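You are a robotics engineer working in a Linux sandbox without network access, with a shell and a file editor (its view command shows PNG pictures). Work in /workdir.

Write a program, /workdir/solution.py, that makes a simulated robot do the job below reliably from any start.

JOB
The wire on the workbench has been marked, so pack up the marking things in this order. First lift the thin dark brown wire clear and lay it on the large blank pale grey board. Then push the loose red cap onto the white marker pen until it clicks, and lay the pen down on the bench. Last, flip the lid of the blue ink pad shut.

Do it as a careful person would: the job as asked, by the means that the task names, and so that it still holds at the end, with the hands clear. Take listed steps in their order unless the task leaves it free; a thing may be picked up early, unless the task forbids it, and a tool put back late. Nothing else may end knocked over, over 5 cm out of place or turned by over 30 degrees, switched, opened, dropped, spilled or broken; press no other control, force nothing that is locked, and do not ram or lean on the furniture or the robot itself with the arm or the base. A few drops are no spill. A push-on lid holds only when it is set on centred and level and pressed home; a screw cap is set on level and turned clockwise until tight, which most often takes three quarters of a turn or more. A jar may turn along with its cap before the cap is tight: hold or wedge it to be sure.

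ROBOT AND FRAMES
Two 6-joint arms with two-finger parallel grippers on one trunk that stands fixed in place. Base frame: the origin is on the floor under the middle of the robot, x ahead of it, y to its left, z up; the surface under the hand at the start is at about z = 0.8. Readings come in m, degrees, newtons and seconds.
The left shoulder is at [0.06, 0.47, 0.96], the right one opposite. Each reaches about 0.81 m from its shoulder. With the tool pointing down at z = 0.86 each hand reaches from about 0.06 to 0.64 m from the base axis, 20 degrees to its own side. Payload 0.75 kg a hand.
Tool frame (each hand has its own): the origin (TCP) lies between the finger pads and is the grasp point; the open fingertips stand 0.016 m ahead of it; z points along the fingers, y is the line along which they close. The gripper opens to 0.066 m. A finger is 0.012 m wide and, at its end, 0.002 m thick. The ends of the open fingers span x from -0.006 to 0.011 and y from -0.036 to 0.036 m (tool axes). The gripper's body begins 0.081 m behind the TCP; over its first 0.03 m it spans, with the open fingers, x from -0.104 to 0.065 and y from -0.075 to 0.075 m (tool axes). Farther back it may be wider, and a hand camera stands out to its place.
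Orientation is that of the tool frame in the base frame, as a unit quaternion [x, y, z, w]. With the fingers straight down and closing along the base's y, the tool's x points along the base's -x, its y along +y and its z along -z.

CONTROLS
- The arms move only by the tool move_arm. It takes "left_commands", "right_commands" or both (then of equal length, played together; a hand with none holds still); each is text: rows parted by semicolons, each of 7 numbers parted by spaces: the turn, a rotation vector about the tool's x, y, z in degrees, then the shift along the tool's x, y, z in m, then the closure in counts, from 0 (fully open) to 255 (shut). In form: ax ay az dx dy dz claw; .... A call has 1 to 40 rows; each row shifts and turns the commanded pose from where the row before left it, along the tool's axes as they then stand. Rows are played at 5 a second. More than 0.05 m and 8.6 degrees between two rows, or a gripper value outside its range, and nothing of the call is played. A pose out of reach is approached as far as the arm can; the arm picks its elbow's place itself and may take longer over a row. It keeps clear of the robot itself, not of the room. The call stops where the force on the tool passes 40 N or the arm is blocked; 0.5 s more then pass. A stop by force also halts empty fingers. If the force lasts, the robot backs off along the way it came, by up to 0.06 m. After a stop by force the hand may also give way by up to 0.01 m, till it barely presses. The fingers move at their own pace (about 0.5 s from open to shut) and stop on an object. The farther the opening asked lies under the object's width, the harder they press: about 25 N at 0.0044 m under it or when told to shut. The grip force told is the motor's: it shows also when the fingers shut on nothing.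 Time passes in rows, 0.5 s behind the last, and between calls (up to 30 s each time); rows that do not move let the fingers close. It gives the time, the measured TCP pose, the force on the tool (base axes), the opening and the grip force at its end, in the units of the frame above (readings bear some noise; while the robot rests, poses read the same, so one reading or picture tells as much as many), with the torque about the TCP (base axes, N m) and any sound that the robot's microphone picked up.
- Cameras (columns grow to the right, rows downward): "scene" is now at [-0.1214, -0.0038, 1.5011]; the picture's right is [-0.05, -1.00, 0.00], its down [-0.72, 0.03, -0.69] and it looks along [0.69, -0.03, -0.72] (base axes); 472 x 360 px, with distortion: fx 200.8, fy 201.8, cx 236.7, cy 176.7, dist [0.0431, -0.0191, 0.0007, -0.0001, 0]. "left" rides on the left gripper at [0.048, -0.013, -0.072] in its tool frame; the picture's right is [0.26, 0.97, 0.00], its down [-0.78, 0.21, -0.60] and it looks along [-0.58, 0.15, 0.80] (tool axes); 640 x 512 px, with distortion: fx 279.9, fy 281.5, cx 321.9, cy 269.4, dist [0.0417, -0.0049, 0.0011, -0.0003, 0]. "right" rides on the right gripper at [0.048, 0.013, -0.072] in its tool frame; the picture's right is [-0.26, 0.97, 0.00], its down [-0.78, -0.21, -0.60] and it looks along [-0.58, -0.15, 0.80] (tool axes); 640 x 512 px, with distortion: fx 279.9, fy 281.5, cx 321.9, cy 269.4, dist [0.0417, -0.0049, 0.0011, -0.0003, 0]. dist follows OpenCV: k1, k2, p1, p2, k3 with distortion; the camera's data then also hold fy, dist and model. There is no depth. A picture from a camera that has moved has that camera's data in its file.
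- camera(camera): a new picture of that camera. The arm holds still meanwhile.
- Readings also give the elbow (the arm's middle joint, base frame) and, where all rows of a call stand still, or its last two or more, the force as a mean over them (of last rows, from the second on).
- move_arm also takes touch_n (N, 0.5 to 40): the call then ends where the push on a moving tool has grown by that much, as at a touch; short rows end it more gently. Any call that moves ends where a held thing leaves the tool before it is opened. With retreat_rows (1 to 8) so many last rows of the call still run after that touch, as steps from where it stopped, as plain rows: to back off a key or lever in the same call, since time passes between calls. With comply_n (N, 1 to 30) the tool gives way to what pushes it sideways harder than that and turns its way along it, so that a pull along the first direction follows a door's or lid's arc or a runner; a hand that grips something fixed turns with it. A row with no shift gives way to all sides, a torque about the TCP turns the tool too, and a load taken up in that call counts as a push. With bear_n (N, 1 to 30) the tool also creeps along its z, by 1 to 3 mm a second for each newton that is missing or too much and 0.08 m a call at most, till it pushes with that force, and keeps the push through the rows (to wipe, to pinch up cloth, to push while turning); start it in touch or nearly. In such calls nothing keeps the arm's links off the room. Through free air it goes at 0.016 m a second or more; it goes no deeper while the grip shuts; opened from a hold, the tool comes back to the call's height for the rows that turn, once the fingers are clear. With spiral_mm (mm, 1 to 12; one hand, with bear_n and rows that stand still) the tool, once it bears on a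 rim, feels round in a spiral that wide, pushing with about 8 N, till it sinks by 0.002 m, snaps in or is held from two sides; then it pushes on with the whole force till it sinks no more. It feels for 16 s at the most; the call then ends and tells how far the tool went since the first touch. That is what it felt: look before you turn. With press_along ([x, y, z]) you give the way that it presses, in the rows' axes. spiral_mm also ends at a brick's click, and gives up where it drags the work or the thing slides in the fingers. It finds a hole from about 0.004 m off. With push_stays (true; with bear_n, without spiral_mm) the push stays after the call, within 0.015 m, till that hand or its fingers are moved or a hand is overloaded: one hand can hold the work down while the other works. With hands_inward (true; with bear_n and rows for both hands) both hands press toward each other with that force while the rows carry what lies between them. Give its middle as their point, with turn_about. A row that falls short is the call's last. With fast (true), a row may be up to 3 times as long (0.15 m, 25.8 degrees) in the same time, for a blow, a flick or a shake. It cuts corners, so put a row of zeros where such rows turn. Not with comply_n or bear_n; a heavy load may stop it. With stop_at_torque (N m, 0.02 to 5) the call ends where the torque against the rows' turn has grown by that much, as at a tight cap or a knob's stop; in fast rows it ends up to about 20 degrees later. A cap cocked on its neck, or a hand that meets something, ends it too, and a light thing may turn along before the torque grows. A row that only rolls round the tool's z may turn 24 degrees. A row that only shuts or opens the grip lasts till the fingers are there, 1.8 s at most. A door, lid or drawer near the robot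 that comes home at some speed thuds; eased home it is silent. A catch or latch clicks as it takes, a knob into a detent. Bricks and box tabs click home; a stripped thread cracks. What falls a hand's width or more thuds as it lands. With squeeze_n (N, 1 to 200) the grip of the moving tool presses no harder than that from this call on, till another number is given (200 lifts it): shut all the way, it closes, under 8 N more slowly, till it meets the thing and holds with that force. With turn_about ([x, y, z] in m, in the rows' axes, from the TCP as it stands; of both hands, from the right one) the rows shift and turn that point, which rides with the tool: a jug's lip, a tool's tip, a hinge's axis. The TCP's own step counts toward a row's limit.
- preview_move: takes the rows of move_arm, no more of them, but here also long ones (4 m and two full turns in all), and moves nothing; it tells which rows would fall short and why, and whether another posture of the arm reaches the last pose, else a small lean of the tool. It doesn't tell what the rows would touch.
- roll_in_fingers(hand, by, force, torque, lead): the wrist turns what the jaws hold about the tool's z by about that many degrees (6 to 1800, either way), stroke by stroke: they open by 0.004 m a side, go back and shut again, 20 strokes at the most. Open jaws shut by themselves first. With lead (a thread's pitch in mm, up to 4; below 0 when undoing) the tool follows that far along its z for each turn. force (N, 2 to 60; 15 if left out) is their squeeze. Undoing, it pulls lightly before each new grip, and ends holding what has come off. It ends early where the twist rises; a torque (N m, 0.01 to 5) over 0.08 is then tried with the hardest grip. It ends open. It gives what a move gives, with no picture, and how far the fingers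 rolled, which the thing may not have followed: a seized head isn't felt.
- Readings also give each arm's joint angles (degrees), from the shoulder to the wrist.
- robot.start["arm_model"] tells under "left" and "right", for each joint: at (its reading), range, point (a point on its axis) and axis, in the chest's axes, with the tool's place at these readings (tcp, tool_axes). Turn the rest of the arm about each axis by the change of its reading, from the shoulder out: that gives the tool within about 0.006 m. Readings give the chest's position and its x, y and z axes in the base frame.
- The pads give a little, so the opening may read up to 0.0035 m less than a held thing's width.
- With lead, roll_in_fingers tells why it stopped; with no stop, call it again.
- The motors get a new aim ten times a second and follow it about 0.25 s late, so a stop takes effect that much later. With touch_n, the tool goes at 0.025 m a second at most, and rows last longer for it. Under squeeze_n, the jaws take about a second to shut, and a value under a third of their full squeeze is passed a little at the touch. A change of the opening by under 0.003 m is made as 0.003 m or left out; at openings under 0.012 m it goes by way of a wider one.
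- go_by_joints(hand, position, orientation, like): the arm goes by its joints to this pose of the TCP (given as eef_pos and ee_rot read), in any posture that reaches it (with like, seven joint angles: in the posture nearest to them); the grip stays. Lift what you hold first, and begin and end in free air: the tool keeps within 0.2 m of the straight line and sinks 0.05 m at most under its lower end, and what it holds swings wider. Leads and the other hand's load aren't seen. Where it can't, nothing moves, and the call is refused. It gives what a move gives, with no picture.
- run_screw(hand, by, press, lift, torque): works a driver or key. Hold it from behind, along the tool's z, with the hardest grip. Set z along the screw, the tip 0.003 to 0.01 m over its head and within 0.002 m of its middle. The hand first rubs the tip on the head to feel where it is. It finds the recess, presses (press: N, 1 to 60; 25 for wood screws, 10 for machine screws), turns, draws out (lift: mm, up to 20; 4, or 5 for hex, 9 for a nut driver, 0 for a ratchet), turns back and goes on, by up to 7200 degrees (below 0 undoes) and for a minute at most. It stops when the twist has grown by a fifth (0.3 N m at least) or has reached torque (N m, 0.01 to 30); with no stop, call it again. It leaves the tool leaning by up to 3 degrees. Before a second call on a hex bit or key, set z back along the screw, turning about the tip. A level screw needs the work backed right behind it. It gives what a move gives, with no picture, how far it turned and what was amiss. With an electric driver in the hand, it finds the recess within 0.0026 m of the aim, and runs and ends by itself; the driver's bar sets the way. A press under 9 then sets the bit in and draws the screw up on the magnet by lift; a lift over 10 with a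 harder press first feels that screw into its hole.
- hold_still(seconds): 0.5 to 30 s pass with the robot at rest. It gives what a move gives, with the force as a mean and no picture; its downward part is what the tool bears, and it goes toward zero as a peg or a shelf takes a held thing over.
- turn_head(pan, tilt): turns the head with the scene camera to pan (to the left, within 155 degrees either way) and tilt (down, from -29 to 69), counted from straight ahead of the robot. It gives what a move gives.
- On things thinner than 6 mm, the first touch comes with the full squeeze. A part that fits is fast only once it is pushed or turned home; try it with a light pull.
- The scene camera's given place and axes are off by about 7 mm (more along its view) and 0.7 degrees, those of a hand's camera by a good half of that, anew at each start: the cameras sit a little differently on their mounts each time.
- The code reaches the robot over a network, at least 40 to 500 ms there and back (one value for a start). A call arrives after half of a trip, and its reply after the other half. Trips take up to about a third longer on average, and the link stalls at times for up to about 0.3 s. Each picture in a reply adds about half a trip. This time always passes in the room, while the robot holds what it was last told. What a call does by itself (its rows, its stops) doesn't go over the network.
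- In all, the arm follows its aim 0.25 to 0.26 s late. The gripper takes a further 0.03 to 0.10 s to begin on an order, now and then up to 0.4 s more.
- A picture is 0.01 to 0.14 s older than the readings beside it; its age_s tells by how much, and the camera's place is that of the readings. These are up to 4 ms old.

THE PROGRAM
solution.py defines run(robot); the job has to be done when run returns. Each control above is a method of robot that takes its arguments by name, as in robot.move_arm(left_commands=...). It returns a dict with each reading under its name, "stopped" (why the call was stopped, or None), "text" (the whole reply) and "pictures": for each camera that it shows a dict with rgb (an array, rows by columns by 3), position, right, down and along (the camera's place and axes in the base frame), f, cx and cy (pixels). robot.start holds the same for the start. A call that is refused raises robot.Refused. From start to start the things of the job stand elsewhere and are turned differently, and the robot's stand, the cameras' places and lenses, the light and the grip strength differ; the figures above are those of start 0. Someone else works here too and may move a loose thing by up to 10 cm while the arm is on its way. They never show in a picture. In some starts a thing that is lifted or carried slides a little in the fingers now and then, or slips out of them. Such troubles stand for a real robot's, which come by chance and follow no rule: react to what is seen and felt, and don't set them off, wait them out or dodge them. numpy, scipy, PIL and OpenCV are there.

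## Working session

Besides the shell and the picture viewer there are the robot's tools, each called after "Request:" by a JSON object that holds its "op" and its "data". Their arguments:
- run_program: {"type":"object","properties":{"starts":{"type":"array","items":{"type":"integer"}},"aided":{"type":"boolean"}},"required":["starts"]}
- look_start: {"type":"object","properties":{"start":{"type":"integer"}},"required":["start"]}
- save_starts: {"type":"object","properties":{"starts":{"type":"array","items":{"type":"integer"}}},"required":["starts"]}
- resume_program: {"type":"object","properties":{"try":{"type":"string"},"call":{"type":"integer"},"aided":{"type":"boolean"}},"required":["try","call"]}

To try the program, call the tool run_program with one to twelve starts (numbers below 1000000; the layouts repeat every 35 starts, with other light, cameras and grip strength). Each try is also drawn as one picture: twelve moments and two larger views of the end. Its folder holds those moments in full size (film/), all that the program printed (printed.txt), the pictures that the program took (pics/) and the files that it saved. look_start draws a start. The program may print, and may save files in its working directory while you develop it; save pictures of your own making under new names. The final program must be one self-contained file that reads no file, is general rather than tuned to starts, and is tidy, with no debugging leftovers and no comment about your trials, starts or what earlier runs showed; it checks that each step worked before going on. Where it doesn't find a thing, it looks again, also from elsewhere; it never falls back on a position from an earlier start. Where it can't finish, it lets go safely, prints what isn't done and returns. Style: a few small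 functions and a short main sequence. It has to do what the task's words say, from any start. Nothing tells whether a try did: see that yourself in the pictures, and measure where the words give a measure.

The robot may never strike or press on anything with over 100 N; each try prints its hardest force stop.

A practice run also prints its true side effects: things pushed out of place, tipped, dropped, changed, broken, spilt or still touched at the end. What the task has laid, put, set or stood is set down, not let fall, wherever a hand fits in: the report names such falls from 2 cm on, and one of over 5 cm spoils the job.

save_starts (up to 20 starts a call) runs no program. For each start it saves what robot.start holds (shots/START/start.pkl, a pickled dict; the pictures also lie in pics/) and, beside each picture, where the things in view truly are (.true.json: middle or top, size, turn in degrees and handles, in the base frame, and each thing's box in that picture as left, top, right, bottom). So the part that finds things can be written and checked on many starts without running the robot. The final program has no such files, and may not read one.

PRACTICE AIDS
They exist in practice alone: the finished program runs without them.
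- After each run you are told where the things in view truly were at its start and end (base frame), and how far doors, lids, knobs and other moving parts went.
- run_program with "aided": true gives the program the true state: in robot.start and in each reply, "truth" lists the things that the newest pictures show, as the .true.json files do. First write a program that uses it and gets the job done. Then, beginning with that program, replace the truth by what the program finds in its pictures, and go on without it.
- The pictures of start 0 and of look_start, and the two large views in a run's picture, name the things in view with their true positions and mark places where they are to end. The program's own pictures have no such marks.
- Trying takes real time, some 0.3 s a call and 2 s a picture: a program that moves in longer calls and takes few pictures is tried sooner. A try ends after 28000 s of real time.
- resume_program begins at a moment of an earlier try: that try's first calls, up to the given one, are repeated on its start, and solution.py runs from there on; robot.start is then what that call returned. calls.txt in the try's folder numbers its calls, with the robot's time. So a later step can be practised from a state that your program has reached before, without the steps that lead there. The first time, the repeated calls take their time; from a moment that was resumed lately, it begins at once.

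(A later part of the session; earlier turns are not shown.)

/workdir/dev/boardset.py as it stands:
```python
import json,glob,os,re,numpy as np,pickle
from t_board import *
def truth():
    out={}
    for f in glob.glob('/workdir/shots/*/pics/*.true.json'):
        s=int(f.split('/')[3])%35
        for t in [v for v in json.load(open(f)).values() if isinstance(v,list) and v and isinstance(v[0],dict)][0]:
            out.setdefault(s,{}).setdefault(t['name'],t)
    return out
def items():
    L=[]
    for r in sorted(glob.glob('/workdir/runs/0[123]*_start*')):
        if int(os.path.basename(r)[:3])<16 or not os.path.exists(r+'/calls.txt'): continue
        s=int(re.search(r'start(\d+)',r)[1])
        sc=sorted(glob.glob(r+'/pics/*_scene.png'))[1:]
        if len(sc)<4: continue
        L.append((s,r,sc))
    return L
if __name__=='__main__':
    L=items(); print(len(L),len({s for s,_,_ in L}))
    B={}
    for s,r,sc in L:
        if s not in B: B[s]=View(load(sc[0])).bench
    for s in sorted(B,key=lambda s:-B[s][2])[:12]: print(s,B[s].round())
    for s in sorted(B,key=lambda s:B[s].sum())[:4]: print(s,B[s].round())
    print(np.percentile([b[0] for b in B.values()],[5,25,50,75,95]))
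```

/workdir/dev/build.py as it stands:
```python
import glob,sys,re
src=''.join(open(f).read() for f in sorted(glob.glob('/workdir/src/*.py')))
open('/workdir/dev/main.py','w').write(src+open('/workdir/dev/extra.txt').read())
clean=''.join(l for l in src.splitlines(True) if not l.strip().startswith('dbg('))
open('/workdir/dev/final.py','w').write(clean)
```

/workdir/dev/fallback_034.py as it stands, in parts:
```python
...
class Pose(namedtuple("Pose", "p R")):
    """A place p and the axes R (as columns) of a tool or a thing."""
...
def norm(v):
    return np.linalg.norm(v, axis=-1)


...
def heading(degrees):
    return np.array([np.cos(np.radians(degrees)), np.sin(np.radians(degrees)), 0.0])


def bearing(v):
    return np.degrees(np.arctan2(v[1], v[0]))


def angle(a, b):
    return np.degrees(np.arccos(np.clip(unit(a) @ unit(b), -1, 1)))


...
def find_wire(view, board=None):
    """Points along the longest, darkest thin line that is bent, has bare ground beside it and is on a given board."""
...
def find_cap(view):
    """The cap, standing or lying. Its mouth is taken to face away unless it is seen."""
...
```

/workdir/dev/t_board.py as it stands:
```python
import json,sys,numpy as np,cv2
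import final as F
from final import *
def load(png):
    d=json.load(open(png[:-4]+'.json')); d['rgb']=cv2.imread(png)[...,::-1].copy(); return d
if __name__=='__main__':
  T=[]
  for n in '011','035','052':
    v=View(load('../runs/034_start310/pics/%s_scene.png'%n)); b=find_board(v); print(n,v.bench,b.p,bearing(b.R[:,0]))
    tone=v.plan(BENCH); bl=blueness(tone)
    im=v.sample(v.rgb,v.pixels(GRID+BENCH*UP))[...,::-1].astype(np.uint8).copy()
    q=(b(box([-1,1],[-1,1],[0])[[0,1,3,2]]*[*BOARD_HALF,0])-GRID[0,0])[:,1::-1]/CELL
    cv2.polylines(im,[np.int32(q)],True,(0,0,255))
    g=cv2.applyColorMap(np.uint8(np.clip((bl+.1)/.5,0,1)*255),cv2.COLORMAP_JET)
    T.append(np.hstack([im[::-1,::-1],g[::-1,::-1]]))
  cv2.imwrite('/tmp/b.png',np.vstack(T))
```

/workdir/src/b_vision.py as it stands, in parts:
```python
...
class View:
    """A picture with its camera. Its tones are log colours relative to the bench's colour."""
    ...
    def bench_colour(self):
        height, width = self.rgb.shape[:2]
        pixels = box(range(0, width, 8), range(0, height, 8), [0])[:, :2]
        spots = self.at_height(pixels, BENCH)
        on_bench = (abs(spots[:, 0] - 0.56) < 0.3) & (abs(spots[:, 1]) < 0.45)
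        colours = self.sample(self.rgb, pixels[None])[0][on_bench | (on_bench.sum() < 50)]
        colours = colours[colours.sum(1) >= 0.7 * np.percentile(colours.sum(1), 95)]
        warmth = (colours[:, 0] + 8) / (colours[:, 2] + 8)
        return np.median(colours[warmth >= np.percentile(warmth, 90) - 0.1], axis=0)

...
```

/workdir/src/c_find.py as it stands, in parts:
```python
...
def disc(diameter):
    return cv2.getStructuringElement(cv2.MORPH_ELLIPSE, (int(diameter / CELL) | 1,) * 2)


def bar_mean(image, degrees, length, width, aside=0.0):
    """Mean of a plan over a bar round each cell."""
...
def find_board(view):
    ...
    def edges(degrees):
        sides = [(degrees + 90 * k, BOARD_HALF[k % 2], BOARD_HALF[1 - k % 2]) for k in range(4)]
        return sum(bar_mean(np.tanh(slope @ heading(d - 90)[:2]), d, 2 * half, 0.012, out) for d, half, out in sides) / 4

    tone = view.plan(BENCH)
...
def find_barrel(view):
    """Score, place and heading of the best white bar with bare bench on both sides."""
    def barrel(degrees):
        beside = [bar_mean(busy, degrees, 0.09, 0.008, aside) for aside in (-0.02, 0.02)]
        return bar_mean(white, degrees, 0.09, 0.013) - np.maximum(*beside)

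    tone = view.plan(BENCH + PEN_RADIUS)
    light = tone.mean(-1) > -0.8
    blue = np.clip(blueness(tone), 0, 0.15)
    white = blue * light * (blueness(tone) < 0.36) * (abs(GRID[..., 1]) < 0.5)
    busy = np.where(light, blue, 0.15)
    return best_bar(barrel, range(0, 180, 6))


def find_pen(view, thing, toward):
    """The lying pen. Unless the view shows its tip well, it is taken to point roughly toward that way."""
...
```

Request:
{"op": "run_program", "data": {"starts": [310,1039,1048,1113,1125], "aided": true}}

```text
start 310: the program ran to its end; ended at 298 s after 169 calls; force stops 0; side effects: none; picture: runs/042_start310/film.png
truly, at the start (base frame, m): brown wire middle [0.524, -0.032, 0.803]; blank backing board middle [0.443, 0.31, 0.801], turned -55.0 degrees; marker pen middle [0.299, -0.18, 0.809], turned -90.0 degrees; ink pad lid middle [0.559, -0.402, 0.84], turned to 110.1 degrees (shut 0.0, open 179.0); marker cap middle [0.33, -0.05, 0.82], turned -90.0 degrees; staple gun middle [0.426, -0.466, 0.811], turned -73.0 degrees; staple gun lever middle [0.382, -0.468, 0.811], turned to -0.0 degrees (shut 0.0, open 26.0); board offcut middle [0.493, -0.483, 0.801], turned -90.0 degrees; ink pad middle [0.579, -0.351, 0.807], turned 159.0 degrees; magazine catch middle [0.456, -0.529, 0.811], turned to -0.0 degrees (shut 0.0, open 28.0); board offcut middle [0.419, -0.593, 0.776], turned -90.0 degrees; packing tape roll middle [0.411, -0.638, 0.799], turned -90.0 degrees; moulding chip middle [0.458, -0.625, 0.777], turned -90.0 degrees; staple box middle [0.563, -0.618, 0.789], turned 179.0 degrees
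truly, at the end (base frame, m): brown wire middle [0.437, 0.291, 0.806]; blank backing board middle [0.442, 0.31, 0.801], turned -55.0 degrees; marker pen middle [0.323, -0.177, 0.809], turned -90.0 degrees; ink pad lid middle [0.579, -0.349, 0.814], turned to -0.0 degrees (shut 0.0, open 179.0); staple gun lever middle [0.382, -0.468, 0.811], turned to -0.0 degrees (shut 0.0, open 26.0); staple gun middle [0.426, -0.466, 0.811], turned -73.0 degrees; magazine catch middle [0.456, -0.529, 0.811], turned to -0.0 degrees (shut 0.0, open 28.0); staple magazine middle [0.462, -0.486, 0.811], slid to 0.0003 (shut 0.0, open 0.09); packing tape roll middle [0.411, -0.638, 0.799], turned -90.0 degrees; board offcut middle [0.419, -0.593, 0.776], turned -90.0 degrees; board offcut middle [0.493, -0.483, 0.801], turned -90.0 degrees; staple box middle [0.563, -0.618, 0.789], turned 179.0 degrees; marker cap middle [0.269, -0.177, 0.809], turned 90.0 degrees; ink pad middle [0.579, -0.349, 0.807], turned 159.0 degrees; foam board strip middle [0.463, -0.773, 0.777], turned -37.0 degrees; foam board strip middle [0.457, -0.789, 0.782], turned -37.0 degrees
truly, parts that move: ink pad lid turns from 0 (shut) to 179 (open) degrees: 110.1 at the start, -0 to 110.1 on the way, -0 at the end; staple gun lever turns from 0 (shut) to 26 (open) degrees: -0 at the start, -0 to -0 on the way, -0 at the end; magazine catch turns from 0 (shut) to 28 (open) degrees: -0 at the start, -0 to -0 on the way, -0 at the end; staple magazine slides from 0 (shut) to 90 (open) mm: 0.3 at the start, 0.3 to 0.3 on the way, 0.3 at the end

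start 1039: the program ran to its end; ended at 261 s after 177 calls; force stops 2, the hardest at 40 N; side effects: none; picture: runs/042_start1039/film.png
truly, at the start (base frame, m): brown wire middle [0.524, -0.032, 0.803]; blank backing board middle [0.62, 0.275, 0.801], turned 39.0 degrees; marker pen middle [0.299, -0.18, 0.809], turned -90.0 degrees; ink pad lid middle [0.618, -0.298, 0.84], turned to 110.1 degrees (shut 0.0, open 179.0); staple gun middle [0.426, -0.466, 0.811], turned -73.0 degrees; staple gun lever middle [0.382, -0.468, 0.811], turned to -0.0 degrees (shut 0.0, open 26.0); marker cap middle [0.33, -0.05, 0.82], turned -90.0 degrees; staple magazine middle [0.462, -0.486, 0.811], slid to 0.0003 (shut 0.0, open 0.09); board offcut middle [0.493, -0.483, 0.801], turned -90.0 degrees; magazine catch middle [0.456, -0.529, 0.811], turned to -0.0 degrees (shut 0.0, open 28.0); ink pad middle [0.573, -0.329, 0.807], turned -55.0 degrees; board offcut middle [0.419, -0.593, 0.776], turned -90.0 degrees; packing tape roll middle [0.411, -0.638, 0.799], turned -90.0 degrees; moulding chip middle [0.458, -0.625, 0.777], turned -90.0 degrees; staple box middle [0.563, -0.618, 0.789], turned 179.0 degrees; moulding length middle [0.665, -0.549, 0.782], turned -1.0 degrees
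truly, at the end (base frame, m): brown wire middle [0.615, 0.26, 0.806]; blank backing board middle [0.627, 0.267, 0.801], turned 39.0 degrees; marker pen middle [0.322, -0.177, 0.809], turned -90.0 degrees; ink pad lid middle [0.566, -0.331, 0.814], turned to -0.0 degrees (shut 0.0, open 179.0); staple gun lever middle [0.382, -0.468, 0.811], turned to -0.0 degrees (shut 0.0, open 26.0); staple gun middle [0.426, -0.466, 0.811], turned -73.0 degrees; magazine catch middle [0.456, -0.529, 0.811], turned to -0.0 degrees (shut 0.0, open 28.0); staple magazine middle [0.462, -0.486, 0.811], slid to 0.0003 (shut 0.0, open 0.09); packing tape roll middle [0.411, -0.638, 0.799], turned -90.0 degrees; board offcut middle [0.419, -0.593, 0.776], turned -90.0 degrees; board offcut middle [0.493, -0.483, 0.801], turned -90.0 degrees; staple box middle [0.563, -0.618, 0.789], turned 179.0 degrees; marker cap middle [0.268, -0.177, 0.809], turned 90.0 degrees; ink pad middle [0.566, -0.331, 0.807], turned -54.0 degrees; foam board strip middle [0.463, -0.773, 0.777], turned -37.0 degrees; foam board strip middle [0.457, -0.789, 0.782], turned -37.0 degrees
truly, parts that move: ink pad lid turns from 0 (shut) to 179 (open) degrees: 110.1 at the start, -0 to 110.1 on the way, -0 at the end; staple gun lever turns from 0 (shut) to 26 (open) degrees: -0 at the start, -0 to -0 on the way, -0 at the end; staple magazine slides from 0 (shut) to 90 (open) mm: 0.3 at the start, 0.3 to 0.3 on the way, 0.3 at the end; magazine catch turns from 0 (shut) to 28 (open) degrees: -0 at the start, -0 to -0 on the way, -0 at the end

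start 1048: the program ran to its end; ended at 230 s after 161 calls; force stops 0; side effects: none; picture: runs/042_start1048/film.png
truly, at the start (base frame, m): brown wire middle [0.524, -0.082, 0.803]; blank backing board middle [0.55, 0.233, 0.801], turned 23.0 degrees; marker pen middle [0.299, -0.23, 0.809], turned -90.0 degrees; ink pad lid middle [0.634, -0.297, 0.84], turned to 110.1 degrees (shut 0.0, open 179.0); marker cap middle [0.33, -0.1, 0.82], turned -90.0 degrees; staple gun middle [0.426, -0.516, 0.811], turned -73.0 degrees; staple gun lever middle [0.382, -0.518, 0.811], turned to -0.0 degrees (shut 0.0, open 26.0); ink pad middle [0.584, -0.275, 0.807], turned -114.0 degrees; staple magazine middle [0.462, -0.536, 0.811], slid to 0.0003 (shut 0.0, open 0.09); magazine catch middle [0.456, -0.579, 0.811], turned to -0.0 degrees (shut 0.0, open 28.0)
truly, at the end (base frame, m): brown wire middle [0.547, 0.218, 0.806]; blank backing board middle [0.55, 0.233, 0.801], turned 23.0 degrees; marker pen middle [0.327, -0.23, 0.809], turned -90.0 degrees; ink pad lid middle [0.576, -0.276, 0.814], turned to -0.0 degrees (shut 0.0, open 179.0); staple gun lever middle [0.382, -0.518, 0.811], turned to -0.0 degrees (shut 0.0, open 26.0); staple gun middle [0.426, -0.516, 0.811], turned -73.0 degrees; staple magazine middle [0.462, -0.536, 0.811], slid to 0.0003 (shut 0.0, open 0.09); magazine catch middle [0.456, -0.579, 0.811], turned to -0.0 degrees (shut 0.0, open 28.0); board offcut middle [0.493, -0.533, 0.801], turned -90.0 degrees; board offcut middle [0.419, -0.643, 0.776], turned -90.0 degrees; packing tape roll middle [0.411, -0.688, 0.799], turned -90.0 degrees; marker cap middle [0.273, -0.23, 0.809], turned 90.0 degrees;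 staple box middle [0.563, -0.668, 0.789], turned 179.0 degrees; ink pad middle [0.576, -0.276, 0.807], turned -116.0 degrees; foam board strip middle [0.463, -0.823, 0.777], turned -37.0 degrees; foam board strip middle [0.457, -0.839, 0.782], turned -37.0 degrees
truly, parts that move: ink pad lid turns from 0 (shut) to 179 (open) degrees: 110.1 at the start, -0 to 110.1 on the way, -0 at the end; staple gun lever turns from 0 (shut) to 26 (open) degrees: -0 at the start, -0 to -0 on the way, -0 at the end; staple magazine slides from 0 (shut) to 90 (open) mm: 0.3 at the start, 0.3 to 0.3 on the way, 0.3 at the end; magazine catch turns from 0 (shut) to 28 (open) degrees: -0 at the start, -0 to -0 on the way, -0 at the end

start 1113: the program ran to its end; ended at 309 s after 170 calls; force stops 0; side effects: none; picture: runs/042_start1113/film.png
truly, at the start (base frame, m): brown wire middle [0.524, -0.032, 0.803]; blank backing board middle [0.613, 0.284, 0.801], turned -117.0 degrees; marker pen middle [0.299, -0.18, 0.809], turned -90.0 degrees; ink pad lid middle [0.534, -0.268, 0.84], turned to 110.1 degrees (shut 0.0, open 179.0); marker cap middle [0.33, -0.05, 0.82], turned -90.0 degrees; ink pad middle [0.512, -0.218, 0.807], turned -157.0 degrees; staple gun middle [0.426, -0.466, 0.811], turned -73.0 degrees; staple gun lever middle [0.382, -0.468, 0.811], turned to -0.0 degrees (shut 0.0, open 26.0); staple magazine middle [0.462, -0.486, 0.811], slid to 0.0003 (shut 0.0, open 0.09); magazine catch middle [0.456, -0.529, 0.811], turned to -0.0 degrees (shut 0.0, open 28.0)
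truly, at the end (base frame, m): brown wire middle [0.608, 0.324, 0.806]; blank backing board middle [0.614, 0.288, 0.801], turned -117.0 degrees; marker pen middle [0.299, -0.18, 0.809], turned -90.0 degrees; ink pad lid middle [0.534, -0.268, 0.84], turned to 110.1 degrees (shut 0.0, open 179.0); staple gun lever middle [0.382, -0.468, 0.811], turned to -0.0 degrees (shut 0.0, open 26.0); staple gun middle [0.426, -0.466, 0.811], turned -73.0 degrees; magazine catch middle [0.456, -0.529, 0.811], turned to -0.0 degrees (shut 0.0, open 28.0); staple magazine middle [0.462, -0.486, 0.811], slid to 0.0003 (shut 0.0, open 0.09); packing tape roll middle [0.411, -0.638, 0.799], turned -90.0 degrees; board offcut middle [0.419, -0.593, 0.776], turned -90.0 degrees; board offcut middle [0.493, -0.483, 0.801], turned -90.0 degrees; staple box middle [0.563, -0.618, 0.789], turned 179.0 degrees; foam board strip middle [0.463, -0.773, 0.777], turned -37.0 degrees; foam board strip middle [0.457, -0.789, 0.782], turned -37.0 degrees; foam board strip middle [0.422, -0.81, 0.782], turned -37.0 degrees; ink pad middle [0.512, -0.218, 0.807], turned -157.0 degrees
truly, parts that move: ink pad lid turns from 0 (shut) to 179 (open) degrees: 110.1 at the start, 110.1 to 110.1 on the way, 110.1 at the end; staple gun lever turns from 0 (shut) to 26 (open) degrees: -0 at the start, -0 to -0 on the way, -0 at the end; staple magazine slides from 0 (shut) to 90 (open) mm: 0.3 at the start, 0.3 to 0.3 on the way, 0.3 at the end; magazine catch turns from 0 (shut) to 28 (open) degrees: -0 at the start, -0 to -0 on the way, -0 at the end
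Stopped: the hand doesn't get to the pen. Not done: capping the pen and laying it down; shutting the ink pad.

start 1125: the program ran to its end; ended at 216 s after 164 calls; force stops 0; side effects: none; picture: runs/042_start1125/film.png
truly, at the start (base frame, m): brown wire middle [0.574, -0.032, 0.803]; blank backing board middle [0.59, 0.268, 0.801], turned -105.0 degrees; marker pen middle [0.349, -0.18, 0.809], turned -90.0 degrees; ink pad lid middle [0.54, -0.283, 0.84], turned to 110.1 degrees (shut 0.0, open 179.0); marker cap middle [0.38, -0.05, 0.82], turned -90.0 degrees; staple gun middle [0.476, -0.466, 0.811], turned -73.0 degrees; staple gun lever middle [0.432, -0.468, 0.811], turned to -0.0 degrees (shut 0.0, open 26.0); staple magazine middle [0.512, -0.486, 0.811], slid to 0.0003 (shut 0.0, open 0.09); ink pad middle [0.594, -0.276, 0.807], turned 98.0 degrees; magazine catch middle [0.506, -0.529, 0.811], turned to -0.0 degrees (shut 0.0, open 28.0); board offcut middle [0.469, -0.593, 0.776], turned -90.0 degrees; packing tape roll middle [0.461, -0.638, 0.799], turned -90.0 degrees; moulding chip middle [0.508, -0.625, 0.777], turned -90.0 degrees; staple box middle [0.613, -0.618, 0.789], turned 179.0 degrees
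truly, at the end (base frame, m): brown wire middle [0.57, 0.269, 0.806]; blank backing board middle [0.59, 0.268, 0.801], turned -105.0 degrees; marker pen middle [0.379, -0.181, 0.809], turned -90.0 degrees; ink pad lid middle [0.593, -0.277, 0.814], turned to -0.0 degrees (shut 0.0, open 179.0); staple gun lever middle [0.432, -0.468, 0.811], turned to -0.0 degrees (shut 0.0, open 26.0); staple gun middle [0.476, -0.466, 0.811], turned -73.0 degrees; magazine catch middle [0.506, -0.529, 0.811], turned to -0.0 degrees (shut 0.0, open 28.0); staple magazine middle [0.512, -0.486, 0.811], slid to 0.0003 (shut 0.0, open 0.09); packing tape roll middle [0.461, -0.638, 0.799], turned -90.0 degrees; board offcut middle [0.469, -0.593, 0.776], turned -90.0 degrees; board offcut middle [0.543, -0.483, 0.801], turned -90.0 degrees; marker cap middle [0.325, -0.181, 0.809], turned 90.0 degrees; staple box middle [0.613, -0.618, 0.789], turned 179.0 degrees; foam board strip middle [0.513, -0.773, 0.777], turned -37.0 degrees; foam board strip middle [0.472, -0.81, 0.782], turned -37.0 degrees; foam board strip middle [0.507, -0.789, 0.782], turned -37.0 degrees
truly, parts that move: ink pad lid turns from 0 (shut) to 179 (open) degrees: 110.1 at the start, -0 to 110.1 on the way, -0 at the end; staple gun lever turns from 0 (shut) to 26 (open) degrees: -0 at the start, -0 to -0 on the way, -0 at the end; staple magazine slides from 0 (shut) to 90 (open) mm: 0.3 at the start, 0.3 to 0.3 on the way, 0.3 at the end; magazine catch turns from 0 (shut) to 28 (open) degrees: -0 at the start, -0 to -0 on the way, -0 at the end
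```

```bash
cd /workdir; for r in 310 1039; do grep 'find_board\|\* laid 0' runs/042_start$r/log.txt | cut -c1-70; echo; done; grep -E 'find_pen|home_in pen|mount' runs/042_start1113/log.txt | cut -c1-170 | head -12; ls runs/042_start1113/*.pkl | sed 's/.*\///' | sed -n 12,24p | tr '\n' ' '; python3 - <<'E'
import cv2,numpy as np,glob
fs=sorted(glob.glob('runs/042_start1113/pics/*_right.png')); print([f[-13:] for f in fs])
ims=[cv2.resize(cv2.imread(f),(480,384)) for f in fs[1:7]]
cv2.imwrite('/tmp/x.png',np.vstack([np.hstack(ims[:3]),np.hstack(ims[3:])]))
E
```

```text
    * find_board 0.4460 [0.446 0.326 0.   ] 120 {'centre': [0.443, 0.3
    * find_board 0.4023 [0.44  0.306 0.   ] 124 {'centre': [0.443, 0.3
    * find_board 0.7007 [0.442 0.306 0.   ] 124 {'centre': [0.443, 0.3
    * find_board 0.4509 [0.44  0.328 0.   ] 124 {'centre': [0.443, 0.3
    * find_board 0.4474 [0.446 0.326 0.   ] 120 {'centre': [0.442, 0.3
    * find_board 0.1819 [0.494 0.292 0.   ] 32 {'centre': [0.442, 0.31
    * find_board 0.5618 [0.44  0.306 0.   ] 124 {'centre': [0.442, 0.3
    * laid 0.0600 {'centre': [0.437, 0.291, 0.806]}

    * find_board 0.4624 [0.628 0.288 0.   ] 40 {'centre': [0.62, 0.275
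    * find_board 0.1890 [0.48  0.204 0.   ] 28 {'centre': [0.62, 0.275
    * find_board 0.6495 [0.586 0.26  0.   ] 44 {'centre': [0.62, 0.275
    * find_board 0.5652 [0.628 0.286 0.   ] 40 {'centre': [0.62, 0.275
    * find_board 0.6038 [0.628 0.286 0.   ] 40 {'centre': [0.62, 0.275
    * find_board 0.4807 [0.636 0.28  0.   ] 40 {'centre': [0.627, 0.26
    * find_board 0.1867 [ 0.506 -0.026  0.   ] 16 {'centre': [0.627, 0
    * find_board 0.2071 [0.616 0.272 0.   ] 44 {'centre': [0.627, 0.26
    * find_board 0.2965 [0.626 0.266 0.   ] 44 {'centre': [0.627, 0.26
    * laid 0.0531 {'centre': [0.615, 0.26, 0.806]}

    * mount right 0.5591 [p[-0.0026 -0.0001 -0.0046] z[-0.001 -0.003  1.   ]]
    * mount left 0.5270 [p[ 0.0024 -0.0005 -0.0019] z[-0.006  0.001  1.   ]]
    * home_in pen 0.1200 [p[ 0.294 -0.174  0.818] z[ 0.  0. -1.]] None
    * home_in pen 0.1200 [p[ 0.292 -0.174  0.818] z[ 0.  0. -1.]] None
    * find_pen 0.3131 0.3183
    * home_in pen 0.1200 [p[ 0.292 -0.174  0.818] z[ 0.  0. -1.]] None
    * home_in pen 0.1200 [p[ 0.292 -0.174  0.818] z[ 0.  0. -1.]] None
    * home_in pen 0.1200 [p[ 0.294 -0.174  0.818] z[ 0.  0. -1.]] None
    * find_pen 0.6923 0.3134
    * home_in pen 0.1200 [p[ 0.292 -0.174  0.818] z[ 0.  0. -1.]] [p[ 0.3038 -0.1785  0.818 ] z[ 0.  0. -1.]]
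    * home_in pen 0.0400 [p[ 0.3038 -0.1785  0.818 ] z[ 0.  0. -1.]] None
    * find_pen 0.3366 0.3105
012_left_home_in.pkl 013_left_home_in.pkl 014_scene_overview.pkl 015_right_home_in.pkl 016_scene_overview.pkl 017_right_home_in.pkl 018_right_look_round.pkl 019_right_look_round.pkl 020_right_look_round.pkl 021_scene_overview.pkl 022_right_home_in.pkl 023_scene_overview.pkl 024_right_home_in.pkl ['000_right.png', '005_right.png', '074_right.png', '081_right.png', '085_right.png', '088_right.png', '090_right.png', '096_right.png', '103_right.png', '107_right.png', '109_right.png', '112_right.png', '117_right.png', '124_right.png', '126_right.png', '131_right.png', '134_right.png', '137_right.png', '139_right.png', '144_right.png', '150_right.png', '153_right.png', '156_right.png', '158_right.png', '163_right.png', '169_right.png', '172_right.png', '175_right.png', '177_right.png']
```

View /tmp/x.png

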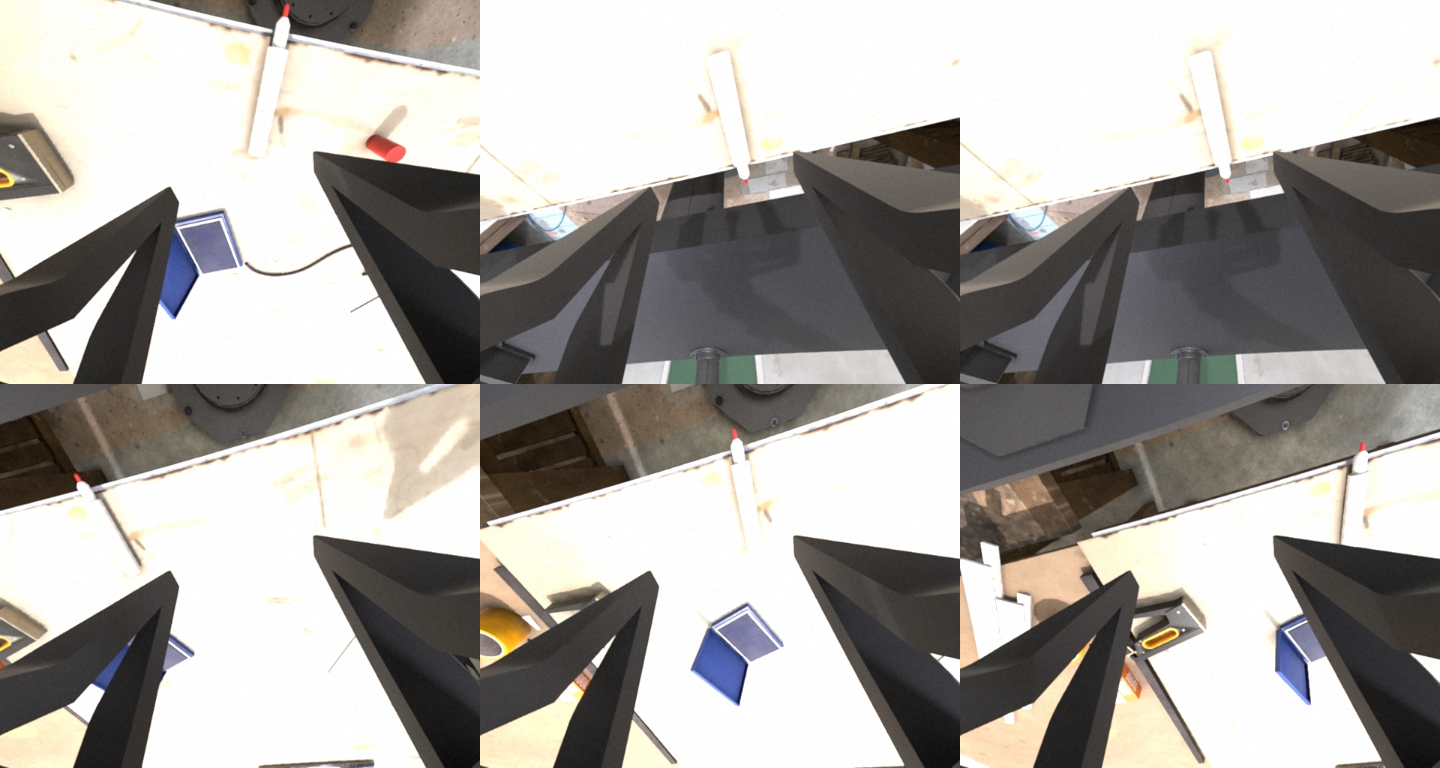

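```bash
cd /workdir/dev; cat t_r2.py | head -30; cat > t_sat.py <<'E'
from boardset import *
import main
from main import *
from multiprocessing import Pool
cv2.setNumThreads(1)
main.dbg=lambda *a:None
TR=truth()
def pen_views(r):
    """right-hand pictures taken while homing in on the pen"""
    L=open(r+'/log.txt').read().splitlines()
    return [glob.glob(r+'/%03d_right*.pkl'%int(l.split()[2]))[0] for l in L if ' PIC ' in l and ' right ' in l and 'take_pen' in l and 'home_in' in l]
E
grep ' PIC ' ../runs/042_start1113/log.txt | sed -n 13,17p; python3 - <<'E'
import pickle
d=pickle.load(open('/workdir/runs/042_start1113/015_right_home_in.pkl','rb')); print(type(d), d.keys() if isinstance(d,dict) else [type(x) for x in d])
E
```

```text
from replay import *
import pickle
def mk(f):
    rig=FakeRig(); d=pickle.load(open(f,'rb')); d=d.get('rig',d); P=Pose
    rig.skew=P(*d['skew'])
    for h in rig.left,rig.right:
        e=d[h.side]; h.mount=P(*e['mount']); h.held=P(*e['held']); h.sureness=1
    return rig
if __name__=='__main__':
  rig=mk(sys.argv[2]); ims=[]
  for f in sorted(glob.glob(f'../runs/{sys.argv[1]}/*.pkl')):
    rig.feed(f)
    if '_right_' in f:
        b=gs(rig); out=sight(rig,0.006); print(f[-22:],'%.2f'%out[0],np.round(out[1],2),b,'->',gs(rig)); ims+=pair(rig,f.split('/')[-1][:3])
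  sheet(ims[:8],4)
#48 PIC 13 left attempt/pack_pen/cap_pen/bring_together/take_cap/home_in/look
#57 PIC 14 scene attempt/pack_pen/cap_pen/bring_together/take_pen/home_in/search/look_round/overview
#60 PIC 15 right attempt/pack_pen/cap_pen/bring_together/take_pen/home_in/look
#63 PIC 16 scene attempt/pack_pen/cap_pen/bring_together/take_pen/home_in/search/look_round/overview
#66 PIC 17 right attempt/pack_pen/cap_pen/bring_together/take_pen/home_in/look
<class 'dict'> dict_keys(['rig', 'call', 'pic', 'state', 'truth'])
```

```bash
cd /workdir/dev; cat > t_sat.py <<'E'
import sys,glob,pickle,importlib,numpy as np,cv2
from multiprocessing import Pool
from scipy.spatial.transform import Rotation
import fallback_034 as O, final as N
cv2.setNumThreads(1)
def view(M,f,top=0):
    d=pickle.load(open(f,'rb')); p=dict(d['pic'])
    if top: p['rgb']=np.clip(p['rgb']*(top/O.View(p).bench[2]),0,254).astype(np.uint8)
    v=M.View(p); side=f.split('/')[-1].split('_')[1]
    if side!='scene':
        s=d['state']; v.pose=M.Pose(np.array(s[side+'_eef_pos']),Rotation.from_quat(s[side+'_ee_rot']).as_matrix())*M.Pose(*d['rig'][side]['mount'])
    return v
def pics(r,*keys):
    L=open(r+'/log.txt').read().splitlines()
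    return [glob.glob(r+'/%03d_*.pkl'%int(l.split()[2]))[0] for l in L if ' PIC ' in l and all(k in l for k in keys)]
def job(a):
    f,top=a; ref=O.find_pen(view(O,f),O.PEN,O.heading(180)); out=[]
    for M in O,N:
        p=M.find_pen(view(M,f,top),M.PEN,M.heading(180))
        out.append(np.nan if p is None else 1000*O.norm(p.p-ref.p)+O.angle(p.z,ref.z))
    return out
if __name__=='__main__':
    r='../runs/042_start1113'
    for f in pics(r,'take_pen',' right ','home_in/look')[:12]:
        v=view(N,f); p=N.find_pen(v,N.PEN,N.heading(180)); print(f[-21:-18],v.bench.round(),round(N.find_barrel(v)[0],3),p and (p.p.round(3),round(N.bearing(p.z))))
    if len(sys.argv)>1:
      R=sorted(glob.glob('../runs/031_*'))[:int(sys.argv[1])]
      for name,keys,k in ('head',('take_pen',' scene '),0),('far',('take_pen',' right '),0),('near',('take_pen',' right '),-1):
        for top in 0,245,275:
            Q=np.array(Pool(2).map(job,[(pics(r,*keys)[k],top) for r in R]))
            print(name,top,'old',np.round(Q[:,0]),'new',np.round(Q[:,1]))
E
cd ..; python3 - <<'E'
def sub(f,a,b):
    s=open('src/'+f).read(); assert s.count(a)==1,(f,a,s.count(a)); open('src/'+f,'w').write(s.replace(a,b))
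sub('b_vision.py','''        warmth = (colours[:, 0] + 8) / (colours[:, 2] + 8)
        return np.median(colours[warmth >= np.percentile(warmth, 90) - 0.1], axis=0)''','''        colours = colours[colours[:, 2] <= max(240, np.percentile(colours[:, 2], 2))]
        warmth = (colours[:, 0] + 8) / (colours[:, 2] + 8)
        return np.median(colours[warmth >= np.percentile(warmth, 90) - 0.1], axis=0)''')
sub('c_find.py','''beside = [bar_mean(busy, degrees, 0.09, 0.008, aside) for aside in (-0.02, 0.02)]''','''beside = [bar_mean(busy, degrees, 0.09, 0.004, aside) for aside in (-0.015, 0.015)]''')
sub('c_find.py','''    busy = np.where(light, blue, 0.15)
''','''    busy = cv2.erode(np.where(light, blue, 0.15), disc(0.01))
''')
sub('c_find.py','''        return sum(bar_mean(np.tanh(slope @ heading(d - 90)[:2]), d, 2 * half, 0.012, out) for d, half, out in sides) / 4
''','''        return np.mean([bar_mean(np.tanh(slope @ heading(d - 90)[:2]), d, 2 * half, 0.012, aside)
                        for d, half, aside in sides], axis=0)
''')
E
python3 dev/build.py; cd dev; time python3 t_sat.py 6
```

```text
015 [243. 225. 197.] 0.109 (array([ 0.306, -0.178,  0.812]), -180)
017 [243. 224. 200.] 0.132 (array([ 0.306, -0.178,  0.812]), -180)
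022 [249. 229. 203.] 0.134 (array([ 0.306, -0.178,  0.811]), -180)
024 [246. 224. 199.] 0.111 (array([ 0.306, -0.178,  0.812]), -180)
029 [249. 225. 201.] 0.118 (array([ 0.306, -0.178,  0.811]), -180)
031 [253. 241. 213.] 0.15 (array([ 0.306, -0.179,  0.81 ]), -180)
032 [251. 227. 197.] 0.109 (array([ 0.3  , -0.174,  0.81 ]), -179)
033 [242. 222. 192.] 0.108 (array([ 0.307, -0.179,  0.811]), -180)
038 [251. 232. 206.] 0.139 (array([ 0.306, -0.178,  0.811]), -180)
040 [246. 227. 202.] 0.102 (array([ 0.306, -0.179,  0.811]), -180)
045 [246. 225. 196.] 0.106 (array([ 0.306, -0.179,  0.811]), -180)
047 [251. 234. 206.] 0.144 (array([ 0.306, -0.178,  0.813]), -180)
head 0 old [0. 0. 0. 0. 0. 0.] new [0. 0. 0. 0. 0. 0.]
head 245 old [ 4. 12.  6. 18. 18.  4.] new [ 14.  14.  16.  22. 351.   3.]
head 275 old [195. 614. 225. 405.  nan 333.] new [239. 289.  24. 321. 291. 220.]
far 0 old [0. 0. 0. 0. 0. 0.] new [0. 0. 0. 0. 1. 3.]
far 245 old [3. 5. 3. 5. 5. 4.] new [4. 6. 3. 5. 5. 4.]
far 275 old [nan nan nan nan nan  7.] new [ 7.  9.  4.  8. 11. 10.]
near 0 old [0. 0. 0. 0. 0. 0.] new [1. 0. 2. 0. 1. 2.]
near 245 old [11.  2.  0.  4.  1.  3.] new [2. 2. 0. 3. 2. 5.]
near 275 old [nan nan nan nan nan  5.] new [3. 4. 0. 4. 4. 2.]
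real	2m16.260s
user	3m50.977s
sys	0m2.361s
```

```bash
cd /workdir/dev; cat > t_head.py <<'E'
from boardset import *
import fallback_034 as O, final as N
from multiprocessing import Pool
cv2.setNumThreads(1)
TR=truth()
def job(a):
    s,f=a; p=load(f); T=TR[s%35]; out=[s]
    for M in O,N:
        v=M.View(p); val,place,d=M.find_barrel(v)
        out+=[val,1000*norm(place[:2]-[.012,0]-T['marker pen']['centre'][:2])]
    v=N.View(p); w=N.find_wire(v); c=N.find_cap(v)
    out+=[np.nan if w is None else 1000*norm(w.mean(0)[:2]-T['brown wire']['centre'][:2]), np.nan if c is None else 1000*norm(c.p[:2]-T['marker cap']['centre'][:2])]
    return out
if __name__=='__main__':
    J={}
    for s,r,sc in items()+[(s,0,sorted(glob.glob('../runs/042_start%d/pics/*scene.png'%s))[1:]) for s in (1039,1048,1113,1125)]: J.setdefault(s,sc[0])
    R=np.array(Pool(2).map(job,list(J.items())))
    np.set_printoptions(suppress=True,linewidth=150)
    print(len(R)); print(np.nanpercentile(R[:,1:],[0,50,100],axis=0).round(3)); print(R[(R[:,4]>30)|~(R[:,5]<45)|~(R[:,6]<35)|(R[:,3]<.06)].round(3))
E
time python3 t_head.py
```

```text
91
[[  0.026   1.      0.06    1.      0.437   1.001]
 [  0.127  10.05    0.128  10.05   11.826   8.946]
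 [  0.148  27.803   0.148 139.014  41.869  24.879]]
[[  63.       0.119   15.133    0.119   15.133   17.343      nan]
 [ 117.       0.111   16.763    0.097  139.014   11.115   13.234]
 [ 308.       0.132   10.817    0.132   10.817      nan    5.446]
 [1113.       0.119    6.083    0.12     6.083      nan    4.929]]
real	1m59.954s
user	3m40.313s
sys	0m2.048s
```

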